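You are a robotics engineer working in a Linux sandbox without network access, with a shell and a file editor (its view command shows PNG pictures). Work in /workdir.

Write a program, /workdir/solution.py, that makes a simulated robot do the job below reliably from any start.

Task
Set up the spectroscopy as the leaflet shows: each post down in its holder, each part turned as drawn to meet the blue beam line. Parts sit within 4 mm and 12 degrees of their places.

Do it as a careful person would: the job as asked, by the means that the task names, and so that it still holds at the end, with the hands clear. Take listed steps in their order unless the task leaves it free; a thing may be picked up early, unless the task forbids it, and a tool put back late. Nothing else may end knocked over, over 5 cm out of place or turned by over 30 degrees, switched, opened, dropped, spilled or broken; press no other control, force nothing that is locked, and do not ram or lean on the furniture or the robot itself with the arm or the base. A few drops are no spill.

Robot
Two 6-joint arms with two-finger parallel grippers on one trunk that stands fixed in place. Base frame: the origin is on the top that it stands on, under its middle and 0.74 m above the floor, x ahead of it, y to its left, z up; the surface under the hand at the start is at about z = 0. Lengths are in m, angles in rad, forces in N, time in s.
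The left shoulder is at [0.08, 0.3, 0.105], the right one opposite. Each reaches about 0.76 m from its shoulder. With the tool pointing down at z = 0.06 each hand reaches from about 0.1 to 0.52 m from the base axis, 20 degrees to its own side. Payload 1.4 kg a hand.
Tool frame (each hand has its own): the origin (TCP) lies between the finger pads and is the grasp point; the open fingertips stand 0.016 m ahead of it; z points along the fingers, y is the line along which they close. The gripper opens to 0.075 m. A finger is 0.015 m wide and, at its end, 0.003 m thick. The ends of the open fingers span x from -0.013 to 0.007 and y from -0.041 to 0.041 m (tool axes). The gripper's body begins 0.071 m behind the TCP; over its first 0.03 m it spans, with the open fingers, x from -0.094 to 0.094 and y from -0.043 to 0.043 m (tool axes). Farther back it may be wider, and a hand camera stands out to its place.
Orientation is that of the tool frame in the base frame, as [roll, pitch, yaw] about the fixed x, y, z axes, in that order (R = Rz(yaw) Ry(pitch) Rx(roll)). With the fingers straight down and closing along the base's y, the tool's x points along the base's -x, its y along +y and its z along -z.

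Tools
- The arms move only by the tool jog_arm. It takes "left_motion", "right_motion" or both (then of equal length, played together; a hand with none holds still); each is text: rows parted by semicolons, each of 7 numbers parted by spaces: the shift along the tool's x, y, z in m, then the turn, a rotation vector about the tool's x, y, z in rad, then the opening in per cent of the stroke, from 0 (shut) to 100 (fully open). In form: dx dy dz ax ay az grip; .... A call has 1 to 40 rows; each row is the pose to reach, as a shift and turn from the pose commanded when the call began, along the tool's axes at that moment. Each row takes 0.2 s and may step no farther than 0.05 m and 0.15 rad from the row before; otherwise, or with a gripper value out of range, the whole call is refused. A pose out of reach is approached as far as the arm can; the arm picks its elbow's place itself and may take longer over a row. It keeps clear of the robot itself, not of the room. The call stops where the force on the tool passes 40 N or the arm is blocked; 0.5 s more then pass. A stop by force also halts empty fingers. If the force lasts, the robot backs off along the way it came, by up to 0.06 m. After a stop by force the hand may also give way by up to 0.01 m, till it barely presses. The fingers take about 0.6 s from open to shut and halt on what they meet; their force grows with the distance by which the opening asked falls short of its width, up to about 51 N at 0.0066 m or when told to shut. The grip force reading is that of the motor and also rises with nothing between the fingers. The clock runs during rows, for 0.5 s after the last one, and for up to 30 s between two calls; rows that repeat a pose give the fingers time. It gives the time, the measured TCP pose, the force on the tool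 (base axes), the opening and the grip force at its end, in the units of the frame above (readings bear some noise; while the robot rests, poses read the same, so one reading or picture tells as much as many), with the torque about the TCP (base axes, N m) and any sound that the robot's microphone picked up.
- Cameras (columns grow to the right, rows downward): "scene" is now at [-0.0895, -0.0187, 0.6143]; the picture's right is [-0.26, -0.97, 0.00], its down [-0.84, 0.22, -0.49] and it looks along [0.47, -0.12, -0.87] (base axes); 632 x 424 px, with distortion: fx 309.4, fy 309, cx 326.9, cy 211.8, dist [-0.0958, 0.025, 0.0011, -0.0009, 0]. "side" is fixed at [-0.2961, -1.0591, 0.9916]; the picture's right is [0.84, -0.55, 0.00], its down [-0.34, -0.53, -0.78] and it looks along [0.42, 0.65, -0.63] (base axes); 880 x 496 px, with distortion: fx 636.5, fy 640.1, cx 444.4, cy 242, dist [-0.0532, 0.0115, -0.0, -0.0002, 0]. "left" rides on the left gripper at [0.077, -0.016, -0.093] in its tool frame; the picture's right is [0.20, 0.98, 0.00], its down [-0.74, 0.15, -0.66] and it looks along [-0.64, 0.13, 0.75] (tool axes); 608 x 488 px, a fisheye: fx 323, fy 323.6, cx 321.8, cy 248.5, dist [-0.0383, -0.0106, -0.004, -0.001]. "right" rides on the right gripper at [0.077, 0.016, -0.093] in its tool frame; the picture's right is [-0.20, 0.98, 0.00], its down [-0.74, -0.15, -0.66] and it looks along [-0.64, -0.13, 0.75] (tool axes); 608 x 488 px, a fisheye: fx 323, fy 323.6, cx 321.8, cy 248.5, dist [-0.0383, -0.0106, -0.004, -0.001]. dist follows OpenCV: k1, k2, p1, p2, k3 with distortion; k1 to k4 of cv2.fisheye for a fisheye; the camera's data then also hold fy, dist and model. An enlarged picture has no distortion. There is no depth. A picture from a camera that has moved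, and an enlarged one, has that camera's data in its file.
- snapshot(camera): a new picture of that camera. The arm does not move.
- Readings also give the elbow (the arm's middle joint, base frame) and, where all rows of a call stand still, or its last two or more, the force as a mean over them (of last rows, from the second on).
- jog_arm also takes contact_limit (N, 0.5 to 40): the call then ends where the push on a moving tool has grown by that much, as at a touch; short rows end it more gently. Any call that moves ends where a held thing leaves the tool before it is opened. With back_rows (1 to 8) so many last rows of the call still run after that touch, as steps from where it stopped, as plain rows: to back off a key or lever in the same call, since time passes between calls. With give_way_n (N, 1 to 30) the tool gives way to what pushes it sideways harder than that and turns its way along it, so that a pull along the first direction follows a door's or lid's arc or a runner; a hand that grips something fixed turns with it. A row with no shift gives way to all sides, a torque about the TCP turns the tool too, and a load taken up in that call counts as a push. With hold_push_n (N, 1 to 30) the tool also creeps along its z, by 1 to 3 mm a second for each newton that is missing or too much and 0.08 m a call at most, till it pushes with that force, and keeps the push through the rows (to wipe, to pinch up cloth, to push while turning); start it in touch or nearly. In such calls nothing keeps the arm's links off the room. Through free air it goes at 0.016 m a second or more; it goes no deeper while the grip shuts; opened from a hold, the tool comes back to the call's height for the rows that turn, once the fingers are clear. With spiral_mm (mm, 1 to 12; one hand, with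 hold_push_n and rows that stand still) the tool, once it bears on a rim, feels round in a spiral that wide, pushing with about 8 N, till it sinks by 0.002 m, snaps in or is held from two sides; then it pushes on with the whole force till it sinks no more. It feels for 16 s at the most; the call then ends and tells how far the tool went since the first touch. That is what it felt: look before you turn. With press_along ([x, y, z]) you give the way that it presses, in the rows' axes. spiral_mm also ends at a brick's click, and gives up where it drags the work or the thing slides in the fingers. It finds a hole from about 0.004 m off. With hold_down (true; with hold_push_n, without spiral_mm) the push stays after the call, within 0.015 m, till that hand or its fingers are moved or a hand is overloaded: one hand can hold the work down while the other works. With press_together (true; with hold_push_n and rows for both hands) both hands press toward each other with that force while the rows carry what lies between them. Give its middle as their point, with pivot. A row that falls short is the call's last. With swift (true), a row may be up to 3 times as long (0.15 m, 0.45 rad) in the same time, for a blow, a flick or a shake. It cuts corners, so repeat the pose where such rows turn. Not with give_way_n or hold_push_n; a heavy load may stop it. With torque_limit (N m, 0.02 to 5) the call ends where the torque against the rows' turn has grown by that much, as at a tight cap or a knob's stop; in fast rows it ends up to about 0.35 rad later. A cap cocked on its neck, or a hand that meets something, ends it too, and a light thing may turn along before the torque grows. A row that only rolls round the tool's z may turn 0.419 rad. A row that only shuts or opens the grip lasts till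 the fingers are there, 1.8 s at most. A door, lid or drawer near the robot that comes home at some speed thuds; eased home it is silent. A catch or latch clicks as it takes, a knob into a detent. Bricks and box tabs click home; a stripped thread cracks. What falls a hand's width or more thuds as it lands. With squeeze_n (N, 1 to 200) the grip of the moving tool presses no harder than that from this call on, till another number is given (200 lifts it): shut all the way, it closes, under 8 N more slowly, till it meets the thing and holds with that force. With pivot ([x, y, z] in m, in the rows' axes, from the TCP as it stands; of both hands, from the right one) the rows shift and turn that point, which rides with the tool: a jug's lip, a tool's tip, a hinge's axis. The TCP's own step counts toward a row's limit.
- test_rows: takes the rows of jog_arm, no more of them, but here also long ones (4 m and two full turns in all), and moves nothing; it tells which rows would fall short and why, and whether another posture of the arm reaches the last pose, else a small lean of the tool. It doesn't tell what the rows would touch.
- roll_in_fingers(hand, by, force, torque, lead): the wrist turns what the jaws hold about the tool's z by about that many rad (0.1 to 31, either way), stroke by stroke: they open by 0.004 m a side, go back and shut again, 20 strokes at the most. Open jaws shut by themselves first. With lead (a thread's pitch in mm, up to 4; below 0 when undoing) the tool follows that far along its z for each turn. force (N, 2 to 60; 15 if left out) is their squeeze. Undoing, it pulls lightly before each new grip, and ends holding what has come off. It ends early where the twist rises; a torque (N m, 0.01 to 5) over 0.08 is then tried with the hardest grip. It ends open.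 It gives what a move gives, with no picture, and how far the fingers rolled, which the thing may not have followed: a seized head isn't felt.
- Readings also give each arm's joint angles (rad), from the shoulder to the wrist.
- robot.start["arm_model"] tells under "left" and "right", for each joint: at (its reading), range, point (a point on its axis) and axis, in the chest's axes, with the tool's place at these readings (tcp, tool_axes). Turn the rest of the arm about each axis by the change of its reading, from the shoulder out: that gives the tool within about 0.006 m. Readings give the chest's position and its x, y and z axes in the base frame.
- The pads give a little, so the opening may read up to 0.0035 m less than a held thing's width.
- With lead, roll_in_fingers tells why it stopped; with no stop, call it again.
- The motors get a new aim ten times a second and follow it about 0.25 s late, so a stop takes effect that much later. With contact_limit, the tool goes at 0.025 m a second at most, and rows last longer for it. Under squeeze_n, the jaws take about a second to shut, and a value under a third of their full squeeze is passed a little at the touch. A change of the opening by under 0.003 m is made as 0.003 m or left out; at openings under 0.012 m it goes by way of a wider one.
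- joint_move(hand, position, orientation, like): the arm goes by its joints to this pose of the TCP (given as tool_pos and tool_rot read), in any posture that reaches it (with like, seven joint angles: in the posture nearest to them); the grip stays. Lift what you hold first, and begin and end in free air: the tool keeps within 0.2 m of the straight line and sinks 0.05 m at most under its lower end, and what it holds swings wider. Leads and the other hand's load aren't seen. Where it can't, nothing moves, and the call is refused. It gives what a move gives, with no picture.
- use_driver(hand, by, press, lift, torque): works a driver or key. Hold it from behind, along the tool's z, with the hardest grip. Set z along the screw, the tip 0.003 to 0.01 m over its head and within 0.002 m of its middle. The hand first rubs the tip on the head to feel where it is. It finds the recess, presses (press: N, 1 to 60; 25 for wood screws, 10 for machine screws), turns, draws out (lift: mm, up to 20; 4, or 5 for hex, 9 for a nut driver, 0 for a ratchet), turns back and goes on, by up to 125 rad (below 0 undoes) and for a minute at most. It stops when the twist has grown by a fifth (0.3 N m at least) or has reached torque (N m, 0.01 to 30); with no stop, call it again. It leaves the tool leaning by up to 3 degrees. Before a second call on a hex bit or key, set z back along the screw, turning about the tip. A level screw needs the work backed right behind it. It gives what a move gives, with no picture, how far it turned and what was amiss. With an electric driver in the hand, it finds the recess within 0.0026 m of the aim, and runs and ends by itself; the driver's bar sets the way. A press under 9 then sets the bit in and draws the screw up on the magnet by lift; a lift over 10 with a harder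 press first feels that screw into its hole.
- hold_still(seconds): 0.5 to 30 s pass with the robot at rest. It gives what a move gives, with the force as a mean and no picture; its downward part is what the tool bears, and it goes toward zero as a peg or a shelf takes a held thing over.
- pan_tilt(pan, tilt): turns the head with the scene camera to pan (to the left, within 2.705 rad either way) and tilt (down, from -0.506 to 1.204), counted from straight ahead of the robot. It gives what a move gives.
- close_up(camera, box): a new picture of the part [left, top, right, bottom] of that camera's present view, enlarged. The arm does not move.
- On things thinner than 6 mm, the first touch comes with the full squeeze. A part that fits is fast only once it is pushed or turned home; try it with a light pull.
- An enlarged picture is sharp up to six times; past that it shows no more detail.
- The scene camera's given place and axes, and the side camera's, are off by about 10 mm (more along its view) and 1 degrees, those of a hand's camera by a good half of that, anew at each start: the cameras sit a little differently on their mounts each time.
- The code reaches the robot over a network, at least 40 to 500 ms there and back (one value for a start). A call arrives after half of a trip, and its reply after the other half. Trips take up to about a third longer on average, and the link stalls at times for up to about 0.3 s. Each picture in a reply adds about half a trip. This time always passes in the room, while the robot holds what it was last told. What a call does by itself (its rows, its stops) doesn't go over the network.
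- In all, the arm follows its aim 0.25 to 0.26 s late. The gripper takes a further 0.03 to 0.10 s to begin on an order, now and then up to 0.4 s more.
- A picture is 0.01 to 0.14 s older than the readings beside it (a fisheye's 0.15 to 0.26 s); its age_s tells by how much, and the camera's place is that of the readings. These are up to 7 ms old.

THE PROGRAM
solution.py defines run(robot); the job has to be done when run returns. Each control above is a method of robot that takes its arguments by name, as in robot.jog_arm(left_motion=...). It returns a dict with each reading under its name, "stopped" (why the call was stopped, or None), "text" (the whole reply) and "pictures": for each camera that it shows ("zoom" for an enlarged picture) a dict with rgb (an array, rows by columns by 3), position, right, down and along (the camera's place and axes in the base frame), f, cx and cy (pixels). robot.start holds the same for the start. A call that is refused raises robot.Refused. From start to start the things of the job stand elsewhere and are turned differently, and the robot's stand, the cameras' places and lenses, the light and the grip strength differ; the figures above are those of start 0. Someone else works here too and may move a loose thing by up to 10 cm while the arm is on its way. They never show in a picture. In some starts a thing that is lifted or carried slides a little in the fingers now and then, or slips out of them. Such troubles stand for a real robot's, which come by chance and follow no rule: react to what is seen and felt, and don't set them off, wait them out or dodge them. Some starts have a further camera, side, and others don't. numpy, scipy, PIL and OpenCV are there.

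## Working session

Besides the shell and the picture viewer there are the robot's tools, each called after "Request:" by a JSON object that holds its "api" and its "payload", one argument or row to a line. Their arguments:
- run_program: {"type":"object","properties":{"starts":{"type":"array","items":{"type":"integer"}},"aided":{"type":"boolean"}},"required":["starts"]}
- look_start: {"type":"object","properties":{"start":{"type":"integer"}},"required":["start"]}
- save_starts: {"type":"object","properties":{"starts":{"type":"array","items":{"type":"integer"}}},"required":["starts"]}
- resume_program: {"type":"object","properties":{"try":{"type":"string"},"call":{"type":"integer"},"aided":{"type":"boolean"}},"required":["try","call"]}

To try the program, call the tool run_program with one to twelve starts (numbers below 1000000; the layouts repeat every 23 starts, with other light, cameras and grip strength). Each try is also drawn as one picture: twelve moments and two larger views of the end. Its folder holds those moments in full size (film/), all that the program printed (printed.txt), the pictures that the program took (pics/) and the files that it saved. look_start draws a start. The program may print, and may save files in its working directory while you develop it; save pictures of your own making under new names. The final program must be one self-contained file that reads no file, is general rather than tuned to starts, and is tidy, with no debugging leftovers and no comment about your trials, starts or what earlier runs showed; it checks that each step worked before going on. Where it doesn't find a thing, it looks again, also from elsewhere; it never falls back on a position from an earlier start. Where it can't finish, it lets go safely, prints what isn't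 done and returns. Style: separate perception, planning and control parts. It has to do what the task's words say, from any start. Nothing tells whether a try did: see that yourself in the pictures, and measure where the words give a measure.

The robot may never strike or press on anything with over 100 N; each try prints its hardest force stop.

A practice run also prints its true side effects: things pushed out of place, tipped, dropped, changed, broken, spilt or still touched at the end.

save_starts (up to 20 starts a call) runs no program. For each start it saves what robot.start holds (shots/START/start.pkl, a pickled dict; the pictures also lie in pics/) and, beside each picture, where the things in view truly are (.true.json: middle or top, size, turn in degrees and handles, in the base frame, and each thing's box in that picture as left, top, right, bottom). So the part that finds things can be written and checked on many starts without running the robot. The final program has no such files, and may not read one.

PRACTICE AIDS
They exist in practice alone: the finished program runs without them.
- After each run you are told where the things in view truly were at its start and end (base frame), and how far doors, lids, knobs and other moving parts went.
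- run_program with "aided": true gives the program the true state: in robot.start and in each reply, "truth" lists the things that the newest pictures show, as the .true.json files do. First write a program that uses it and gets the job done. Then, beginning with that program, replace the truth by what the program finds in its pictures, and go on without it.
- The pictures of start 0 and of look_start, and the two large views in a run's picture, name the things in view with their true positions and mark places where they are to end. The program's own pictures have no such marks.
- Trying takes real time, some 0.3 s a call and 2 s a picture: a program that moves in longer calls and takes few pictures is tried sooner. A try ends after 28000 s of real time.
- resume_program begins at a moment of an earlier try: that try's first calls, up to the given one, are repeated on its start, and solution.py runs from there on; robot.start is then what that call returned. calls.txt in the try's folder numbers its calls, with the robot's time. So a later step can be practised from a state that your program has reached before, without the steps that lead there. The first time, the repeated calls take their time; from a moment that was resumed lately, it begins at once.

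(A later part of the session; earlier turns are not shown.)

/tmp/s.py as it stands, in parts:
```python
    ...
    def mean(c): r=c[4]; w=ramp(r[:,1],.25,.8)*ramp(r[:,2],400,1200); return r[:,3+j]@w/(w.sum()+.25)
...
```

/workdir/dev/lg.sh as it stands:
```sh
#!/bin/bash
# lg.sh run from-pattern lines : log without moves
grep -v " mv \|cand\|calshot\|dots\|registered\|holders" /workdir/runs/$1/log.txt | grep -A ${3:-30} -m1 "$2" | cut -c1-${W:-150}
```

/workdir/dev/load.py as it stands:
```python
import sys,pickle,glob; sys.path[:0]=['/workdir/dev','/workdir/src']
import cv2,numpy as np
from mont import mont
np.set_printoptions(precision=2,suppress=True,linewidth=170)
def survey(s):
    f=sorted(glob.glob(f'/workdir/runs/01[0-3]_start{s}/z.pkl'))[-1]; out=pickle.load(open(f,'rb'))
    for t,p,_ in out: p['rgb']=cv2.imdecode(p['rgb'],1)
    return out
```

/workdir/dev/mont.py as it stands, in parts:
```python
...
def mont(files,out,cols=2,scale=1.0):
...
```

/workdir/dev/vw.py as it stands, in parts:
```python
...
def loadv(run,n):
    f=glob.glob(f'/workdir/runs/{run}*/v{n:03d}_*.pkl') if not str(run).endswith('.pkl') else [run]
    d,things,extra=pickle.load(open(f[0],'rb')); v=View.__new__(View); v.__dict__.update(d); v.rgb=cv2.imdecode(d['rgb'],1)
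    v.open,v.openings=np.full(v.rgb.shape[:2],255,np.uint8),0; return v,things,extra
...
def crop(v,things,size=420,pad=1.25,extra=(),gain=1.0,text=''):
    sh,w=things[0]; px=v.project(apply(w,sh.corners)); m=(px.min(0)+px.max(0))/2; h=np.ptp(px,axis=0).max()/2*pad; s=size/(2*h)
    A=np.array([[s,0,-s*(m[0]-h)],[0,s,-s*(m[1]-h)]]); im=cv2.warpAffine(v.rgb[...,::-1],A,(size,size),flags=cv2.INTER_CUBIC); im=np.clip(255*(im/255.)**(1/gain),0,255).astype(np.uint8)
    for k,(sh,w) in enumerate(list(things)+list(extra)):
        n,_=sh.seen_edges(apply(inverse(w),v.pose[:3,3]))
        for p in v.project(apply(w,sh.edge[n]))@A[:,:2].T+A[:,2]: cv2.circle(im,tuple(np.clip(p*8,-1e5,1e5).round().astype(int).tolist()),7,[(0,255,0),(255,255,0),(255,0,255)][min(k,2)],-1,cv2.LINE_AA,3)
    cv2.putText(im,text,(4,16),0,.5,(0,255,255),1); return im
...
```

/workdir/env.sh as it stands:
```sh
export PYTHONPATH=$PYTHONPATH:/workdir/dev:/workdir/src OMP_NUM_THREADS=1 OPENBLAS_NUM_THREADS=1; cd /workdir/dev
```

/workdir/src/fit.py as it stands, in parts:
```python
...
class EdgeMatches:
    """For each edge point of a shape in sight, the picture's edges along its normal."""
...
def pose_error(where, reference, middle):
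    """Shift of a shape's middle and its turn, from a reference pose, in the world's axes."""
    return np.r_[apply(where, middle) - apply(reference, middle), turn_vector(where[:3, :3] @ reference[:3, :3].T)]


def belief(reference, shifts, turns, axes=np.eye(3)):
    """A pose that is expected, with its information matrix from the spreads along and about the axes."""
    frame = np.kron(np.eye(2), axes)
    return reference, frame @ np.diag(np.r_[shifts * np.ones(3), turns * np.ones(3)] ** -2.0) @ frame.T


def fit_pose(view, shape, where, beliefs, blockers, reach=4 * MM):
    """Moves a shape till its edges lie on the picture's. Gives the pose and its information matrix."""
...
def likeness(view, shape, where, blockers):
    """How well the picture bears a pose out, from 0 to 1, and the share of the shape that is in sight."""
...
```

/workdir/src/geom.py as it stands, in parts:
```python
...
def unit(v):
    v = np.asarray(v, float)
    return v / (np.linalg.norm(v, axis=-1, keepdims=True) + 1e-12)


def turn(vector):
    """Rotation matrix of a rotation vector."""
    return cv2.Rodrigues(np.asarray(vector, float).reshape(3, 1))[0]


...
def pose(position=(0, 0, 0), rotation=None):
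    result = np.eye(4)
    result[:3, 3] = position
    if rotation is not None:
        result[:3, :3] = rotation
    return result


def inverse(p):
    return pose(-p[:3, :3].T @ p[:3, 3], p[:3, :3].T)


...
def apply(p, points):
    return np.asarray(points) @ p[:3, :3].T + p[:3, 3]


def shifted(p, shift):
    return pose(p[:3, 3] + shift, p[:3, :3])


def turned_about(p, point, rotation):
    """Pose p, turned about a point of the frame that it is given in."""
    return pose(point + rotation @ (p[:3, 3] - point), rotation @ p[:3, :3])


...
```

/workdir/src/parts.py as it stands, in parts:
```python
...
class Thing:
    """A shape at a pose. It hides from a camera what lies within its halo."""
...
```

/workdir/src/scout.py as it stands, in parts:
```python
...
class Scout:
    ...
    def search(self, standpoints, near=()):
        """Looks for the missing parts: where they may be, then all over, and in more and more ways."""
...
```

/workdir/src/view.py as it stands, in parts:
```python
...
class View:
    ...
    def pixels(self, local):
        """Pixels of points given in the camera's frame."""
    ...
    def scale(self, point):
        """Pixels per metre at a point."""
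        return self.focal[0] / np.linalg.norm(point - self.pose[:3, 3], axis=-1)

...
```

```bash
cd /workdir; . ./env.sh; cat > vm.py <<'EOF'
"""python vm.py run:n run:n ... crops from several runs"""
from vw import *
import os
ims=[]
for a in sys.argv[1:]:
    r,ns=a.split(':')
    for n in map(int,ns.split(',')):
        v,t,e=loadv(r,n); ims.append(crop(v,[(KINDS[k].shape,w) for k,w in t],size=int(os.environ.get('SIZE',320)),pad=float(os.environ.get('PAD',1.4)),gain=float(os.environ.get('GAIN',1.3)),text='%s %d'%(r[-7:],n)))
mont(ims,'/workdir/pics/a.png',min(4,len(ims)))
EOF
python vm.py 022_start71:15,16,17,43 022_start75:77,79,81,120 022_start91:93,94,121,122; W=120 ./lg.sh 022_start71 "PLAN cube table" 22
```

```text
[ 274  234] PLAN cube table 4.4 L w32/48/48 lean 30/30 goal
[ 279  241]   update cube table 0.59 sight 1.00 [0. 0. 0.] [ 0.3 -0.6 -0.2] at [564.  259.3  34.6] v013_cubetable
[ 283  244]   update cube table 0.56 sight 1.00 [0. 0. 0.] [ 0.1 -0.1 -0.2] at [564.  259.3  34.6] v014_cubetable
[ 287  250]  closed cube table width 31.3 of 32.0 [-0.4  0.7  0.7] [-0.1 -0.1  0.1]
[ 292  253]   inhand 0.33 0.33 [ 0.6  0.4 -0.1] [-0.5 -0.1  0.3] v015_held
[ 301  260]   inhand 0.35 0.41 [3.9 0.4 7.1] [ 0.9 17.7 -0.6] v016_held
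[ 307  264]   inhand 0.51 0.51 [-0.2 -0.   0.3] [-0.1  0.1  0.1] v017_held
[ 314  269]  down to 22.7 [ 1.7 -5.1 32.2] [-1.3 -0.6 -0.5] F [ 1.1 -0.6  4.2]
[ 318  272]   inhand 0.51 0.51 [ 0.1  0.1 -0.2] [ 0.   0.1 -0.1] v018_held
[ 329  281]  down to 22.7 [-1.2 -3.3 31.8] [-1.1 -0.5 -0.4] F [-0.8  0.8  4.2]
[ 333  284]   inhand 0.52 0.52 [-0.1 -0.1  0.2] [-0. -0.  0.] v019_held
[ 343  293]  down to 22.7 [ 1.4 -6.4 31.8] [-1.6 -0.3 -0.8] F [ 0.3 -0.1  2.6]
[ 348  295]   inhand 0.49 0.49 [ 0.1 -0.  -0. ] [-0.1  0.   0.1] v020_held
[ 359  304]  down to 22.7 [-0.3 -5.4 31.8] [-1.  -0.5 -0.4] F [-0.2  0.1  5.2]
[ 365  307]   inhand 0.53 0.53 [-0.   0.1 -0.1] [ 0.1 -0.1 -0. ] v021_held
[ 375  314]  down to 22.7 [ 1.4 -3.2 30.7] [-0.9 -0.3 -0.3] F [-0.4  0.1 -0.2]
[ 379  316]   inhand 0.52 0.52 [-0.  -0.1  0.1] [-0.  0.  0.] v022_held
[ 389  326]  down to 22.7 [-0.7 -6.3 30.9] [-1.1 -0.2 -0.7] F [-0.3 -0.5  5.6]
[ 395  328]   inhand 0.51 0.51 [ 0.   0.1 -0.2] [ 0.1 -0.1 -0.1] v023_held
[ 405  337]  down to 22.7 [-0.2 -2.9 31. ] [-1.  -0.3 -0.6] F [-1.3  2.3  1.8]
[ 410  340]   inhand 0.50 0.50 [-0.1 -0.1  0.2] [-0.   0.2 -0. ] v024_held
[ 418  347]  down to 22.7 [ 0.6 -4.1 32.9] [-1.2 -0.6 -0.5] F [-0.2  0.9  4.2]
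[ 423  349]   inhand 0.50 0.50 [ 0.1 -0.1 -0.2] [-0.1 -0.1  0.2] v025_held
```

View /workdir/pics/a.png

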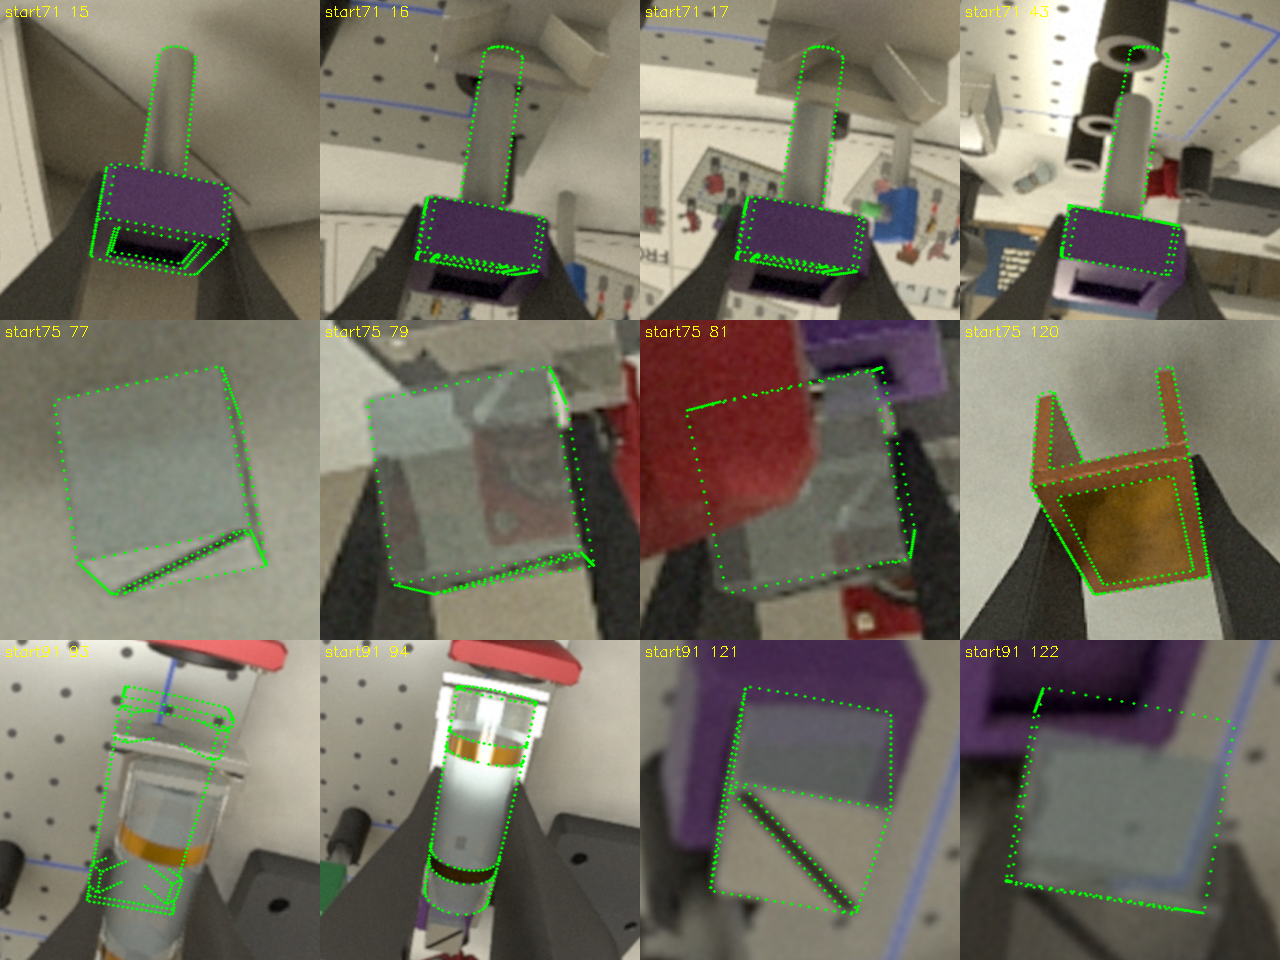

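```bash
cd /workdir; . ./env.sh; cat > ih.py <<'EOF'
"""replay of in-hand views: candidates with old score and with evidence"""
from vw import *
import re,os
def carries(run):
    out=[]; d=glob.glob('/workdir/runs/%s*'%run)[0]
    for l in open(d+'/log.txt'):
        if ' closed ' in l: out.append([])
        if 'inhand' in l: out[-1].append(int(re.search(r'v(\d+)_held',l).group(1)))
    return [c for c in out if c]
def evidence(view,shape,where,blockers,tau=0.3):
    spread=np.clip(0.5*MM*view.scale(apply(where,shape.middle)),0.8,2.0)
    m=EdgeMatches(view,shape,where,6*spread,blockers)
    met=[(m.clear*np.exp(-0.5*(m.offset/spread-at)**2)).max(1,initial=0) for at in (0,-5,-3.5,3.5,5)]
    d=m.pixels[:,None]-m.pixels
    ac=(d*m.normal[:,None]).sum(2); al2=(d**2).sum(2)-ac**2
    dens=(np.exp(-.5*ac**2/2**2-.5*al2/6**2)*(m.normal@m.normal.T)**2).sum(1)
    w=1/dens
    return float(w@(met[0]-0.5*np.mean(met[1:],0)-tau*.5)),float(w.sum())
def fingers(tool,width): return [Thing(FINGERS[s],tool@pose(Y*s*width/2),halo=1.2*MM) for s in SIGNS]
if __name__=='__main__':
  rows=[]
  for run in sys.argv[1:]:
    for c in carries(run):
        first=None
        for n in c[:5]:
            v,t,(tool,width,hold)=loadv(run,n); sh=KINDS[t[0][0]].shape; first=hold if first is None else first
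            B=fingers(tool,width); ex=tool@first
            w0=fit_pose(v,sh,ex,[belief(ex,np.array([1.2,.5,1.2])*MM,(.012,.015,.012),tool[:3,:3])],B,3*MM)[0]
            down=unit(np.cross(tool[:3,1],np.cross(-Z,tool[:3,1])))
            sl=belief(ex,np.array([3,1,8])*MM,(.03,.3,.03),np.c_[np.cross(tool[:3,1],down),tool[:3,1],down])
            C=[w0]+[fit_pose(v,sh,shifted(turned_about(ex,apply(tool,PAD),turn(tool[:3,1]*a)),down*dr),[sl],B,5*MM)[0] for a in(-.25,0,.25) for dr in(0,5*MM,10*MM)]
            rows.append((run,n,t[0][0],ex,tool,down,[(w,likeness(v,sh,w,B)[0],*evidence(v,sh,w,B)) for w in C]))
  pickle.dump(rows,open('/tmp/ih_%s.pkl'%sys.argv[1],'wb'))
EOF
(python ih.py 022_start69 022_start70 022_start71 022_start73 019_start53 & python ih.py 022_start75 022_start76 022_start77 022_start91 019_start51; wait)
cat > ih2.py <<'EOF'
from ih import *
rows=sum((pickle.load(open(f,'rb')) for f in sorted(glob.glob('/tmp/ih_*.pkl'))),[]); print(len(rows))
np.set_printoptions(precision=1,suppress=True)
for run,n,k,ex,tool,down,C in rows:
    sh=KINDS[k].shape; b=max(C[1:],key=lambda c:c[2]); e=pose_error(b[0],ex,apply(inverse(ex),apply(tool,PAD))); e0=pose_error(b[0],C[0][0],sh.middle)
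    if (np.linalg.norm(e0[:3])>2*MM or np.linalg.norm(e0[3:])>.04) and b[2]>C[0][2]+.03*C[0][3]:
        print(run[-7:],n,k[:6],'old %.2f>%.2f ev %.1f/%.0f>%.1f/%.0f gain %.2f'%(C[0][1],b[1],*C[0][2:],*b[2:],(b[2]-C[0][2])/C[0][3]),'down %.1f side %.1f rot %.0f'%(e[:3]@down*1e3,e[:3]@np.cross(tool[:3,1],down)*1e3,np.degrees(e[3:]@tool[:3,1])))
EOF
python ih2.py
```

```text
574
start69 47 mirror old 0.34>0.42 ev 11.2/157>19.2/159 gain 0.05 down -2.0 side -3.3 rot 0
start69 73 cube old 0.51>0.52 ev 11.9/26>13.0/26 gain 0.04 down -1.3 side 2.2 rot -3
start69 75 cube old 0.51>0.53 ev 11.5/26>12.9/26 gain 0.06 down -1.1 side 2.0 rot -3
start69 80 cell old 0.39>0.41 ev 14.0/52>17.9/55 gain 0.07 down -2.6 side 3.1 rot 0
start69 88 cell old 0.38>0.43 ev 16.7/54>21.1/56 gain 0.08 down -3.0 side 3.9 rot 2
start69 89 cell old 0.38>0.43 ev 16.8/54>20.9/56 gain 0.07 down -3.0 side 3.7 rot 2
start69 96 cell old 0.38>0.43 ev 16.0/54>21.7/56 gain 0.10 down -3.2 side 4.7 rot 1
start69 97 cell old 0.37>0.44 ev 15.3/54>21.5/56 gain 0.11 down -3.3 side 4.8 rot 1
start69 99 cell old 0.39>0.44 ev 16.2/54>22.0/55 gain 0.11 down -2.7 side 3.6 rot 0
start69 104 cell old 0.40>0.43 ev 17.6/55>21.5/56 gain 0.07 down -3.0 side 3.7 rot 1
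start69 105 cell old 0.40>0.44 ev 17.3/55>21.2/56 gain 0.07 down -3.0 side 3.6 rot 1
start69 107 cell old 0.44>0.46 ev 19.1/54>22.8/56 gain 0.07 down -3.0 side 3.6 rot 1
start69 112 cell old 0.42>0.44 ev 17.9/53>20.5/55 gain 0.05 down -2.2 side 2.6 rot 1
start69 113 cell old 0.41>0.42 ev 17.0/54>19.9/56 gain 0.05 down -3.3 side 4.1 rot 1
start69 115 cell old 0.41>0.44 ev 16.9/53>20.5/55 gain 0.07 down -2.6 side 2.9 rot 1
start69 120 cell old 0.41>0.44 ev 18.1/54>21.5/56 gain 0.06 down -2.7 side 3.9 rot 1
start69 121 cell old 0.42>0.46 ev 18.1/54>23.1/56 gain 0.09 down -2.9 side 4.0 rot 1
start69 123 cell old 0.43>0.44 ev 18.9/55>21.5/56 gain 0.05 down -2.1 side 2.7 rot 1
start69 139 collim old 0.45>0.62 ev 15.2/45>20.9/42 gain 0.13 down 2.1 side -2.8 rot 6
start69 140 collim old 0.45>0.58 ev 16.0/45>20.5/43 gain 0.10 down 1.6 side -2.5 rot 5
start69 153 iris old 0.48>0.63 ev 16.3/46>21.0/46 gain 0.10 down 0.3 side -3.9 rot -5
start69 154 iris old 0.39>0.44 ev 13.8/46>15.7/45 gain 0.04 down -0.9 side -3.8 rot -6
start69 155 iris old 0.39>0.45 ev 13.6/46>16.2/45 gain 0.06 down -0.7 side -3.9 rot -6
start70 24 cube t old 0.24>0.69 ev 6.2/61>28.0/61 gain 0.36 down 3.5 side 1.3 rot 0
start70 25 cube t old 0.24>0.70 ev 5.4/61>27.9/61 gain 0.37 down 3.5 side 1.3 rot 1
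start70 56 cube old 0.52>0.58 ev 9.0/22>10.6/22 gain 0.07 down -0.2 side 1.8 rot -5
start70 58 cube old 0.56>0.61 ev 10.1/22>11.8/22 gain 0.07 down 0.2 side 1.2 rot -4
start70 108 mirror old 0.55>0.61 ev 36.9/129>48.1/133 gain 0.09 down -0.9 side 0.8 rot -5
start71 120 cube old 0.46>0.68 ev 7.5/22>8.7/19 gain 0.05 down 5.8 side -1.7 rot -6
start71 130 cell old 0.10>0.10 ev 2.8/33>4.0/32 gain 0.04 down 1.0 side -0.4 rot 2
start73 56 cube old 0.13>0.17 ev 1.4/14>4.8/18 gain 0.25 down -0.4 side 8.2 rot -0
start73 60 cube old 0.31>0.33 ev 2.4/14>3.7/17 gain 0.09 down -0.2 side 3.3 rot -2
start73 122 iris old 0.58>0.64 ev 12.3/33>14.1/33 gain 0.06 down -2.2 side 3.1 rot -1
start73 123 iris old 0.57>0.62 ev 11.7/33>13.1/34 gain 0.04 down -2.5 side 3.2 rot -1
start53 15 cube t old 0.10>0.57 ev -0.2/49>19.7/45 gain 0.41 down 11.6 side -1.8 rot 0
start53 16 cube t old 0.15>0.58 ev 2.5/50>18.7/45 gain 0.33 down 11.4 side -1.8 rot -0
start53 17 cube t old 0.19>0.58 ev 4.1/49>18.5/45 gain 0.29 down 11.0 side -1.4 rot -0
start53 31 detect old 0.15>0.62 ev 5.6/55>19.7/53 gain 0.25 down 4.7 side 0.7 rot 4
start53 32 detect old 0.18>0.59 ev 5.9/56>20.2/55 gain 0.26 down 4.4 side 0.9 rot 3
start53 36 cube old 0.46>0.50 ev 7.3/21>8.2/22 gain 0.04 down -2.2 side 2.1 rot 2
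start53 37 cube old 0.46>0.57 ev 9.1/22>11.3/22 gain 0.10 down -4.3 side 3.7 rot 1
start53 39 cube old 0.45>0.52 ev 9.3/22>11.2/23 gain 0.09 down -4.3 side 3.8 rot 1
start53 41 cube old 0.44>0.54 ev 9.4/22>11.6/22 gain 0.10 down -4.6 side 4.0 rot 1
start53 43 cube old 0.47>0.54 ev 9.5/22>11.3/23 gain 0.08 down -4.4 side 3.8 rot 1
start75 73 detect old 0.11>0.50 ev 0.8/50>18.2/49 gain 0.35 down 5.6 side 3.9 rot -2
start75 74 detect old 0.09>0.51 ev 0.4/50>18.2/49 gain 0.36 down 5.0 side 4.2 rot -2
start75 91 cell old 0.09>0.41 ev -1.2/37>12.6/37 gain 0.37 down 4.1 side 0.6 rot 0
start75 93 cell old 0.13>0.50 ev 1.6/37>16.4/38 gain 0.40 down 3.3 side 2.6 rot 0
start75 95 cell old 0.11>0.48 ev -1.0/37>16.3/39 gain 0.47 down 3.2 side 2.9 rot -2
start75 97 cell old 0.15>0.47 ev 3.8/37>17.4/40 gain 0.37 down 3.4 side 2.4 rot -5
start75 103 iris old 0.48>0.43 ev 6.5/27>7.4/31 gain 0.03 down 1.8 side -5.1 rot 10
start75 115 collim old 0.37>0.49 ev 8.2/38>11.7/38 gain 0.09 down 0.8 side -2.5 rot 6
start75 116 collim old 0.34>0.47 ev 8.3/38>11.6/38 gain 0.08 down 0.7 side -2.4 rot 6
start75 123 jacket old 0.43>0.64 ev 11.2/61>24.5/61 gain 0.22 down 3.0 side -0.0 rot -1
start76 140 iris old 0.54>0.63 ev 10.1/32>12.1/33 gain 0.06 down -2.7 side 3.5 rot -1
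start76 141 iris old 0.56>0.61 ev 10.6/32>11.8/33 gain 0.04 down -2.9 side 4.0 rot -1
start77 54 cube old 0.49>0.49 ev 9.9/25>12.1/28 gain 0.09 down -4.5 side 5.3 rot 1
start77 56 cube old 0.52>0.61 ev 10.0/26>13.2/27 gain 0.12 down -3.9 side 3.6 rot -2
start77 60 cube old 0.55>0.60 ev 10.5/26>13.4/27 gain 0.11 down -4.6 side 4.2 rot -3
start77 73 cell old 0.35>0.39 ev 12.3/51>14.4/48 gain 0.04 down 2.3 side -2.6 rot -1
start77 126 iris old 0.45>0.55 ev 10.7/29>13.0/30 gain 0.08 down -2.3 side 3.0 rot -2
start77 127 iris old 0.46>0.56 ev 10.6/30>13.6/31 gain 0.10 down -2.5 side 3.8 rot -3
start91 40 mirror old 0.11>0.16 ev 3.8/50>9.8/52 gain 0.12 down -3.3 side -0.2 rot 4
start91 41 mirror old 0.31>0.40 ev 6.9/50>11.5/52 gain 0.09 down -3.2 side -0.0 rot 3
start91 42 mirror old 0.23>0.37 ev 4.3/52>10.4/53 gain 0.12 down -3.1 side 0.7 rot 4
start91 68 cube old 0.54>0.48 ev 6.6/18>9.0/23 gain 0.13 down -7.2 side 1.0 rot 9
start91 70 cube old 0.66>0.68 ev 8.3/18>9.0/19 gain 0.04 down -3.5 side -0.5 rot 0
start91 72 cube old 0.57>0.48 ev 7.1/17>10.2/23 gain 0.18 down -8.7 side 0.1 rot 9
start91 74 cube old 0.46>0.42 ev 6.0/17>9.1/23 gain 0.18 down -8.4 side 0.3 rot 11
start91 94 cell old 0.15>0.38 ev 3.0/48>16.3/49 gain 0.28 down -5.4 side 2.3 rot -16
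start91 96 cell old 0.18>0.48 ev 5.1/48>17.4/44 gain 0.25 down -0.6 side -3.0 rot -18
start51 143 cell old 0.39>0.47 ev 13.1/44>15.2/42 gain 0.05 down 2.9 side -3.8 rot -1
start51 145 cell old 0.39>0.47 ev 13.4/44>16.5/43 gain 0.07 down 2.6 side -3.5 rot -2
start51 157 wavepl old 0.49>0.59 ev 10.6/36>11.8/33 gain 0.03 down 2.3 side -1.7 rot 1
start51 162 collim old 0.13>0.60 ev -0.1/40>11.8/43 gain 0.29 down -0.8 side 5.8 rot -2
start51 163 collim old 0.18>0.63 ev 3.8/41>16.4/44 gain 0.31 down -1.1 side 5.8 rot -3
start51 164 collim old 0.21>0.60 ev 4.2/41>15.6/43 gain 0.28 down -1.1 side 5.8 rot -3
start51 177 jacket old 0.24>0.28 ev 13.5/66>15.8/55 gain 0.04 down 5.9 side -3.1 rot 17
start51 179 jacket old 0.25>0.44 ev 13.2/66>16.5/54 gain 0.05 down 2.1 side -2.5 rot 17
```

```bash
cd /workdir; . ./env.sh; for r in 70 73; do grep -v " mv \|cand\|calshot\|dots\|holders" ../runs/022_start$r/log.txt | sed -n '/PLAN cube [0-9]/,/PLAN cell/p' | grep -v "inhand\|update cube table" | cut -c12-120 | head -42; done
```

```text
 PLAN cube 10.4 R w20/36/36 lean 15/15 table, R w20/36/36 lean 15/14 goal
   registered [-0.2  0.4  1.4] 3
   update cube 0.63 sight 0.96 [-0.5 -0.3  0. ] [-0.4  0.6  0.1] at [ 155.7 -289.1   10.1] v046_cube
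   registered [-1.   0.7  0.1] 3
   update cube 0.63 sight 0.99 [-0.1 -0.1  0. ] [-0.2  0.4 -0.3] at [ 155.6 -289.2   10.1] v047_cube
  closed cube width 19.5 of 20.0 [0.7 0.4 0.2] [ 0.2 -0.3  0.2]
  down to -2.5 [ 1.8  0.4 -0.2] [-0.  -0.4 -0. ] F [ 0.1  0.2 -0.7]
  down to -2.5 [ 1.7  0.8 -0.3] [-0.  -0.4  0.2] F [ 1.7 -0.1  1.3]
   registered [-0.6 -1.2 -0.4] 2
   update cube 0.67 sight 1.00 [ 0.7 -0.1 -1.2] [-1.3 -1.3 -0.2] at [ 440.7 -350.1    8.9] v050_cube
 PLAN cube 4.5 R w20/36/36 lean 13/14 goal
   registered [-0.3  0.  -2. ] 3
   update cube 0.54 sight 1.00 [-0.8 -1.3  1.7] [0.5 0.3 0.2] at [ 440.  -351.4   10.5] v051_cube
   registered [-0.1 -0.2 -0.1] 3
   update cube 0.55 sight 1.00 [ 0.   0.  -0.1] [0.1 0.4 0.1] at [ 440.  -351.4   10.4] v052_cube
  closed cube width 19.5 of 20.0 [-0.2  0.6 -1.1] [0.1 0.1 0.1]
  down to -1.4 [-0.   1.9  6.3] [ 1.  -0.5 -0. ] F [-0.6 -0.5  3.3]
  down to -1.4 [-2.4  1.7  7.7] [ 1.  -0.2 -0.3] F [-0.9  0.1  4.2]
  down to -1.4 [2.2 0.2 7.1] [ 0.7 -1.  -0.1] F [-0.4 -0.4  2.1]
  down to -1.4 [-0.8  0.3  6.5] [ 0.9 -0.6  0.1] F [ 0.6 -0.4  5. ]
  down to -1.4 [1.7 2.2 7.8] [ 0.8 -0.6 -0.3] F [1.2 0.7 5.9]
  down to -1.4 [ 1.7 -0.8  6.8] [ 0.8 -0.9  0.1] F [-0.7 -0.5  2.7]
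  down to -1.4 [-0.6  1.8  6.8] [ 1.1 -0.9  0.1] F [-0.8 -0.7  3.1]
 PRINT the cube did not go in
 boards [(0.00019740568595287545, 0.00041934251960418245), (0.0001967756038705515, 3.20587948654546e-05)]
 PLAN cube 4.1 R w20/0/36 lean 13/13 goal
  down to -1.4 [0.1 0.5 6.4] [ 1.1 -0.4  0.3] F [1.5 1.6 4.4]
  down to -1.4 [-1.7  1.   7. ] [ 0.9 -0.4 -0. ] F [-0.5 -0.4  3. ]
  down to -1.4 [2.9 0.9 7. ] [ 1.  -1.1 -0. ] F [ 0.4 -0.5  3.2]
  down to -1.4 [0.  0.4 5.8] [ 0.9 -0.5  0. ] F [0.  0.3 2.2]
  down to -1.4 [2.5 2.4 7.6] [ 1.  -0.9 -0.1] F [-1.  -1.7  3.1]
  down to -1.4 [0.4 0.2 6.9] [ 1.1 -0.4 -0.1] F [-0.2  0.2  3.1]
  down to -1.4 [0.5 2.2 6.1] [ 1.1 -0.6 -0.1] F [1.7 3.  5.2]
 PRINT the cube did not go in
 boards [(5.0552311885542023e-05, 2.00061277122484e-05), (0.00015218491506644428, 0.00016906995431265195)]
 PLAN cube 5.1 R w20/0/36 lean 13/14 goal
  down to -1.4 [2.1 1.4 7.1] [ 0.9 -0.9 -0.1] F [-1.5 -1.8  2. ]
  down to -1.4 [-0.7  1.6  6.2] [ 1.  -0.7 -0. ] F [1.  1.  4.1]
  down to -1.4 [ 2.4 -0.1  7.2] [ 0.9 -0.7 -0.2] F [-2.7 -1.2  1.7]
  down to -1.4 [-0.6 -2.   2.2] [-0.  -0.2 -0. ] F [0.9 1.6 2.8]
  down to -2.5 [-0.8 -1.5  2.2] [ 0.4 -0.5  0. ] F [-0.8  0.3  2.9]
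   update cube 0.55 sight 0.76 [-0.1 -1.4  2.3] [-0.1 -1.6 -0.2] at [258.4 -39.8 103.1] v096_cube
 PLAN cube 6.3 R w20/36/36 lean 44/45 goal
   registered [1.9 0.6 0.3] 1
   update cube 0.63 sight 1.00 [0. 0. 0.] [0.3 0.2 0.8] at [166.2 116.9  12.3] v051_cube
   registered [ 0.   0.4 -0.4] 1
   update cube 0.48 sight 1.00 [0. 0. 0.] [ 0.   0.2 -0.2] at [166.2 116.9  12.3] v052_cube
  closed cube width 19.7 of 20.0 [-0.9 -0.6 -0.4] [-0.1 -0.2  0.1]
    route 17 lack 1.6
  down to -1.4 [1.2 2.7 6.6] [ 1.1 -0.6  0.3] F [0.7 1.4 0.8]
  down to -1.4 [1.6 2.5 7.1] [ 0.7 -0.7 -0.1] F [-0.6  0.5  0.7]
  down to -1.4 [-0.2 -0.3  5.7] [ 0.7 -0.1 -0. ] F [-1.1 -2.   0.2]
  down to -1.4 [1.3 3.4 6.5] [ 1.2 -0.7  0. ] F [0.4 0.9 1.4]
  down to -1.4 [ 1.8 -0.2  6.4] [ 0.5 -0.5 -0.1] F [-1.9 -0.6 -0.3]
  down to -1.4 [0.8 4.  6.7] [ 1.5 -1.1  0.3] F [1.1 1.3 0.9]
  down to -1.4 [-0.  -0.3  4.7] [0.3 0.1 0.2] F [-3.6 -3.3 -0.6]
 PRINT the cube did not go in
 boards [(0.00015730584061752763, 0.0004326919388628616), (0.00022685198198267638, 0.00027458083606135845)]
 PLAN cube 6.4 R w20/0/36 lean 44/44 goal
  down to -1.4 [0.5 0.7 6.1] [ 0.6 -0.2  0. ] F [-3.4 -1.8 -1.2]
  down to -1.4 [-0.4  0.7  4.2] [ 0.3  0.1 -0.1] F [1.1 0.3 3. ]
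  down to -1.4 [-0.4 -0.9  4.8] [ 0.5 -0.3  0.1] F [-1.2 -2.9 -1.4]
  down to -1.4 [-0.4  2.7  6.1] [ 0.8 -0.3 -0. ] F [-1.3 -2.2 -0.6]
  down to -1.4 [6.4 6.1 6.5] [ 1.7 -1.2 -0.3] F [1.3 2.4 1.2]
  down to -1.4 [-0.8 -0.3  5.8] [ 0.3 -0.5 -0. ] F [1.1 2.3 1.3]
  down to -1.4 [3.4 1.6 6.4] [ 0.8 -0.6 -0.1] F [-1.7 -2.8 -0.4]
 PRINT the cube did not go in
 boards [(0.00018544595848901278, 0.00012569125013928007), (0.00011215825115036787, 0.000315293356037519)]
 PLAN cube 7.3 R w20/0/36 lean 42/42 goal
  down to -1.4 [3.  4.  6.5] [ 1.4 -1.  -0.2] F [0.  1.  0.3]
  down to -1.4 [-1.   1.8  4.2] [0.4 0.  0.4] F [-0.3 -1.5  1.7]
  down to -1.4 [ 1.2 -1.   4.3] [ 0.5 -0.2 -0. ] F [-2.  -3.1  0.5]
  down to -1.4 [-0.4  2.8  6.3] [ 0.8 -0.7  0. ] F [-1.8 -1.6 -1.5]
  down to -1.4 [3.  0.3 6.6] [ 0.9 -0.7  0.1] F [-1.  -1.2  0.4]
  down to -1.4 [-1.8  2.2  6.3] [ 0.9 -0.5  0.2] F [0.7 0.2 2. ]
  down to -1.4 [3.6 2.9 7.1] [ 1.2 -0.6  0. ] F [1.1 0.4 0.6]
 PRINT the cube did not go in
 boards [(9.015187965072131e-05, 0.00019380172029338384), (9.12468980605265e-05, 0.00011761430804746598)]
 PLAN cube 8.4 R w20/0/36 lean 43/43 goal
  down to -1.4 [-0.8  1.   6.4] [ 0.7 -0.4  0.3] F [-1.8 -2.6 -1.6]
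  down to -1.4 [1.1 4.  6.7] [ 1.3 -0.5  0.4] F [1.2 1.6 2.3]
  down to -1.4 [ 0.2 -1.3  2.5] [0.5 0.  0.1] F [-0.5 -0.7 -0.2]
  down to -2.5 [ 0.7 -1.6  3. ] [ 0.6 -0.1  0. ] F [-1.2 -1.  -0.9]
   update cube 0.52 sight 0.74 [-0.4 -0.8  1.9] [-0.5  2.9 -2.1] at [398.8 181.4 102.7] v110_cube
```

```bash
cd /workdir; . ./env.sh; python vm.py 022_start69:138,139,152,153 022_start75:114,115,102,103 022_start91:92,94,96,98; W=130 ./lg.sh 022_start69 "PLAN collimator" 12; grep -B8 -A1 "was stopped" ../runs/022_start69/log.txt | cut -c1-330
```

```text
[1591 1375] PLAN collimator 5.9 L w11/27/27 lean 29/30 goal
[1599 1386]   update collimator 0.55 sight 0.99 [-2.   0.6  1. ] [ 0.1  0.3 -0.1] at [328.9 292.4  48.7] v136_collimator
[1602 1389]   update collimator 0.58 sight 1.00 [-0.4  0.3  0.2] [-0.1  0.2 -0.1] at [328.6 292.7  48.9] v137_collimator
[1606 1395]  closed collimator width 11.5 of 11.8 [0.  0.2 0.2] [-0.1  0.  -0.1]
[1610 1398]   inhand 0.55 0.55 [-1.6  0.2 -0.2] [-0.1  0.6 -0. ] v138_held
[1620 1406]   inhand 0.45 0.55 [ 4.5 -0.2  2.3] [ 0.3  5.5 -0.8] v139_held
[1626 1411]   inhand 0.57 0.57 [-0.2  0.  -0.1] [-0.3 -0.5  0.1] v140_held
[1635 1420]  down to 22.7 [ 2.  -1.1 26.3] [-0.4 -0.3  0.1] F [ 0.   0.  -1.3]
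[1640 1424]  down to -2.5 [ 1.6 -1.5  2.7] [-0.4 -0.2 -0. ] F [-0.4  0.4 -0.6]
[1646 1429]   update collimator 0.44 sight 0.82 [ 0.3 -0.8  1.3] [ 0.5 -0.   0.6] at [ 180.1 -202.5   73. ] v141_collimator
[1646 1429] PLAN jacket 5.7 R w35/51/51 lean 29/29 goal
[1654 1441]   update jacket 0.69 sight 1.00 [0. 0. 0.] [-0.   0.2 -0.1] at [ 480.5 -551.1   14.2] v142_jacket
[1658 1445]   update jacket 0.72 sight 1.00 [0. 0. 0.] [-0.1  0.   0.1] at [ 480.5 -551.1   14.2] v143_jacket
[1513 1287]    mv r 30 d 307.6 err [-1.6 -0.4 -0.8] [0.8 0.8 0.2] F [-1.6  0.8 -1.5] w 22.1   
[1514 1288]    mv r 4 d 0.0 err [-1.4 -0.9 -0.9] [0.4 0.4 0.3] F [ 0.1 -0.7 -0.2] w 22.1   
[1515 1288]   registered [ 1.4 -0.9  1.3] 1
[1515 1288]   update iris 0.43 sight 0.93 [0. 0. 0.] [-0.1  0.2 -0.1] at [ 134.8 -315.6   51.8] v126_iris
[1517 1292]    mv r 13 d 36.3 err [1.5 0.3 0.7] [-0.1 -0.3 -0.2] F [-0.8  0.6 -0.1] w 22.1   
[1518 1292]   registered [-0.5  0.8 -0.7] 1
[1518 1292]   update iris 0.49 sight 0.94 [0. 0. 0.] [ 0.7 -0.1 -0.2] at [ 134.8 -315.6   51.8] v127_iris
[1520 1295]    mv r 14 d 37.4 err [ 0.2 -1.6  1.3] [-0.1  0.7 -0.1] F [ 0.  -0.4  0.1] w 22.1  !! None | ["right hand out of reach, approached as far as the arm can: row 9 (row 9: the arm would meet the robot's body; short by 0.003 m and 0.052 rad)"] 
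[1520 1295] PRINT the hand was stopped on its way to the iris
[1520 1295] PLAN iris 16.7 R w12/20/28 lean 36/30 goal
```

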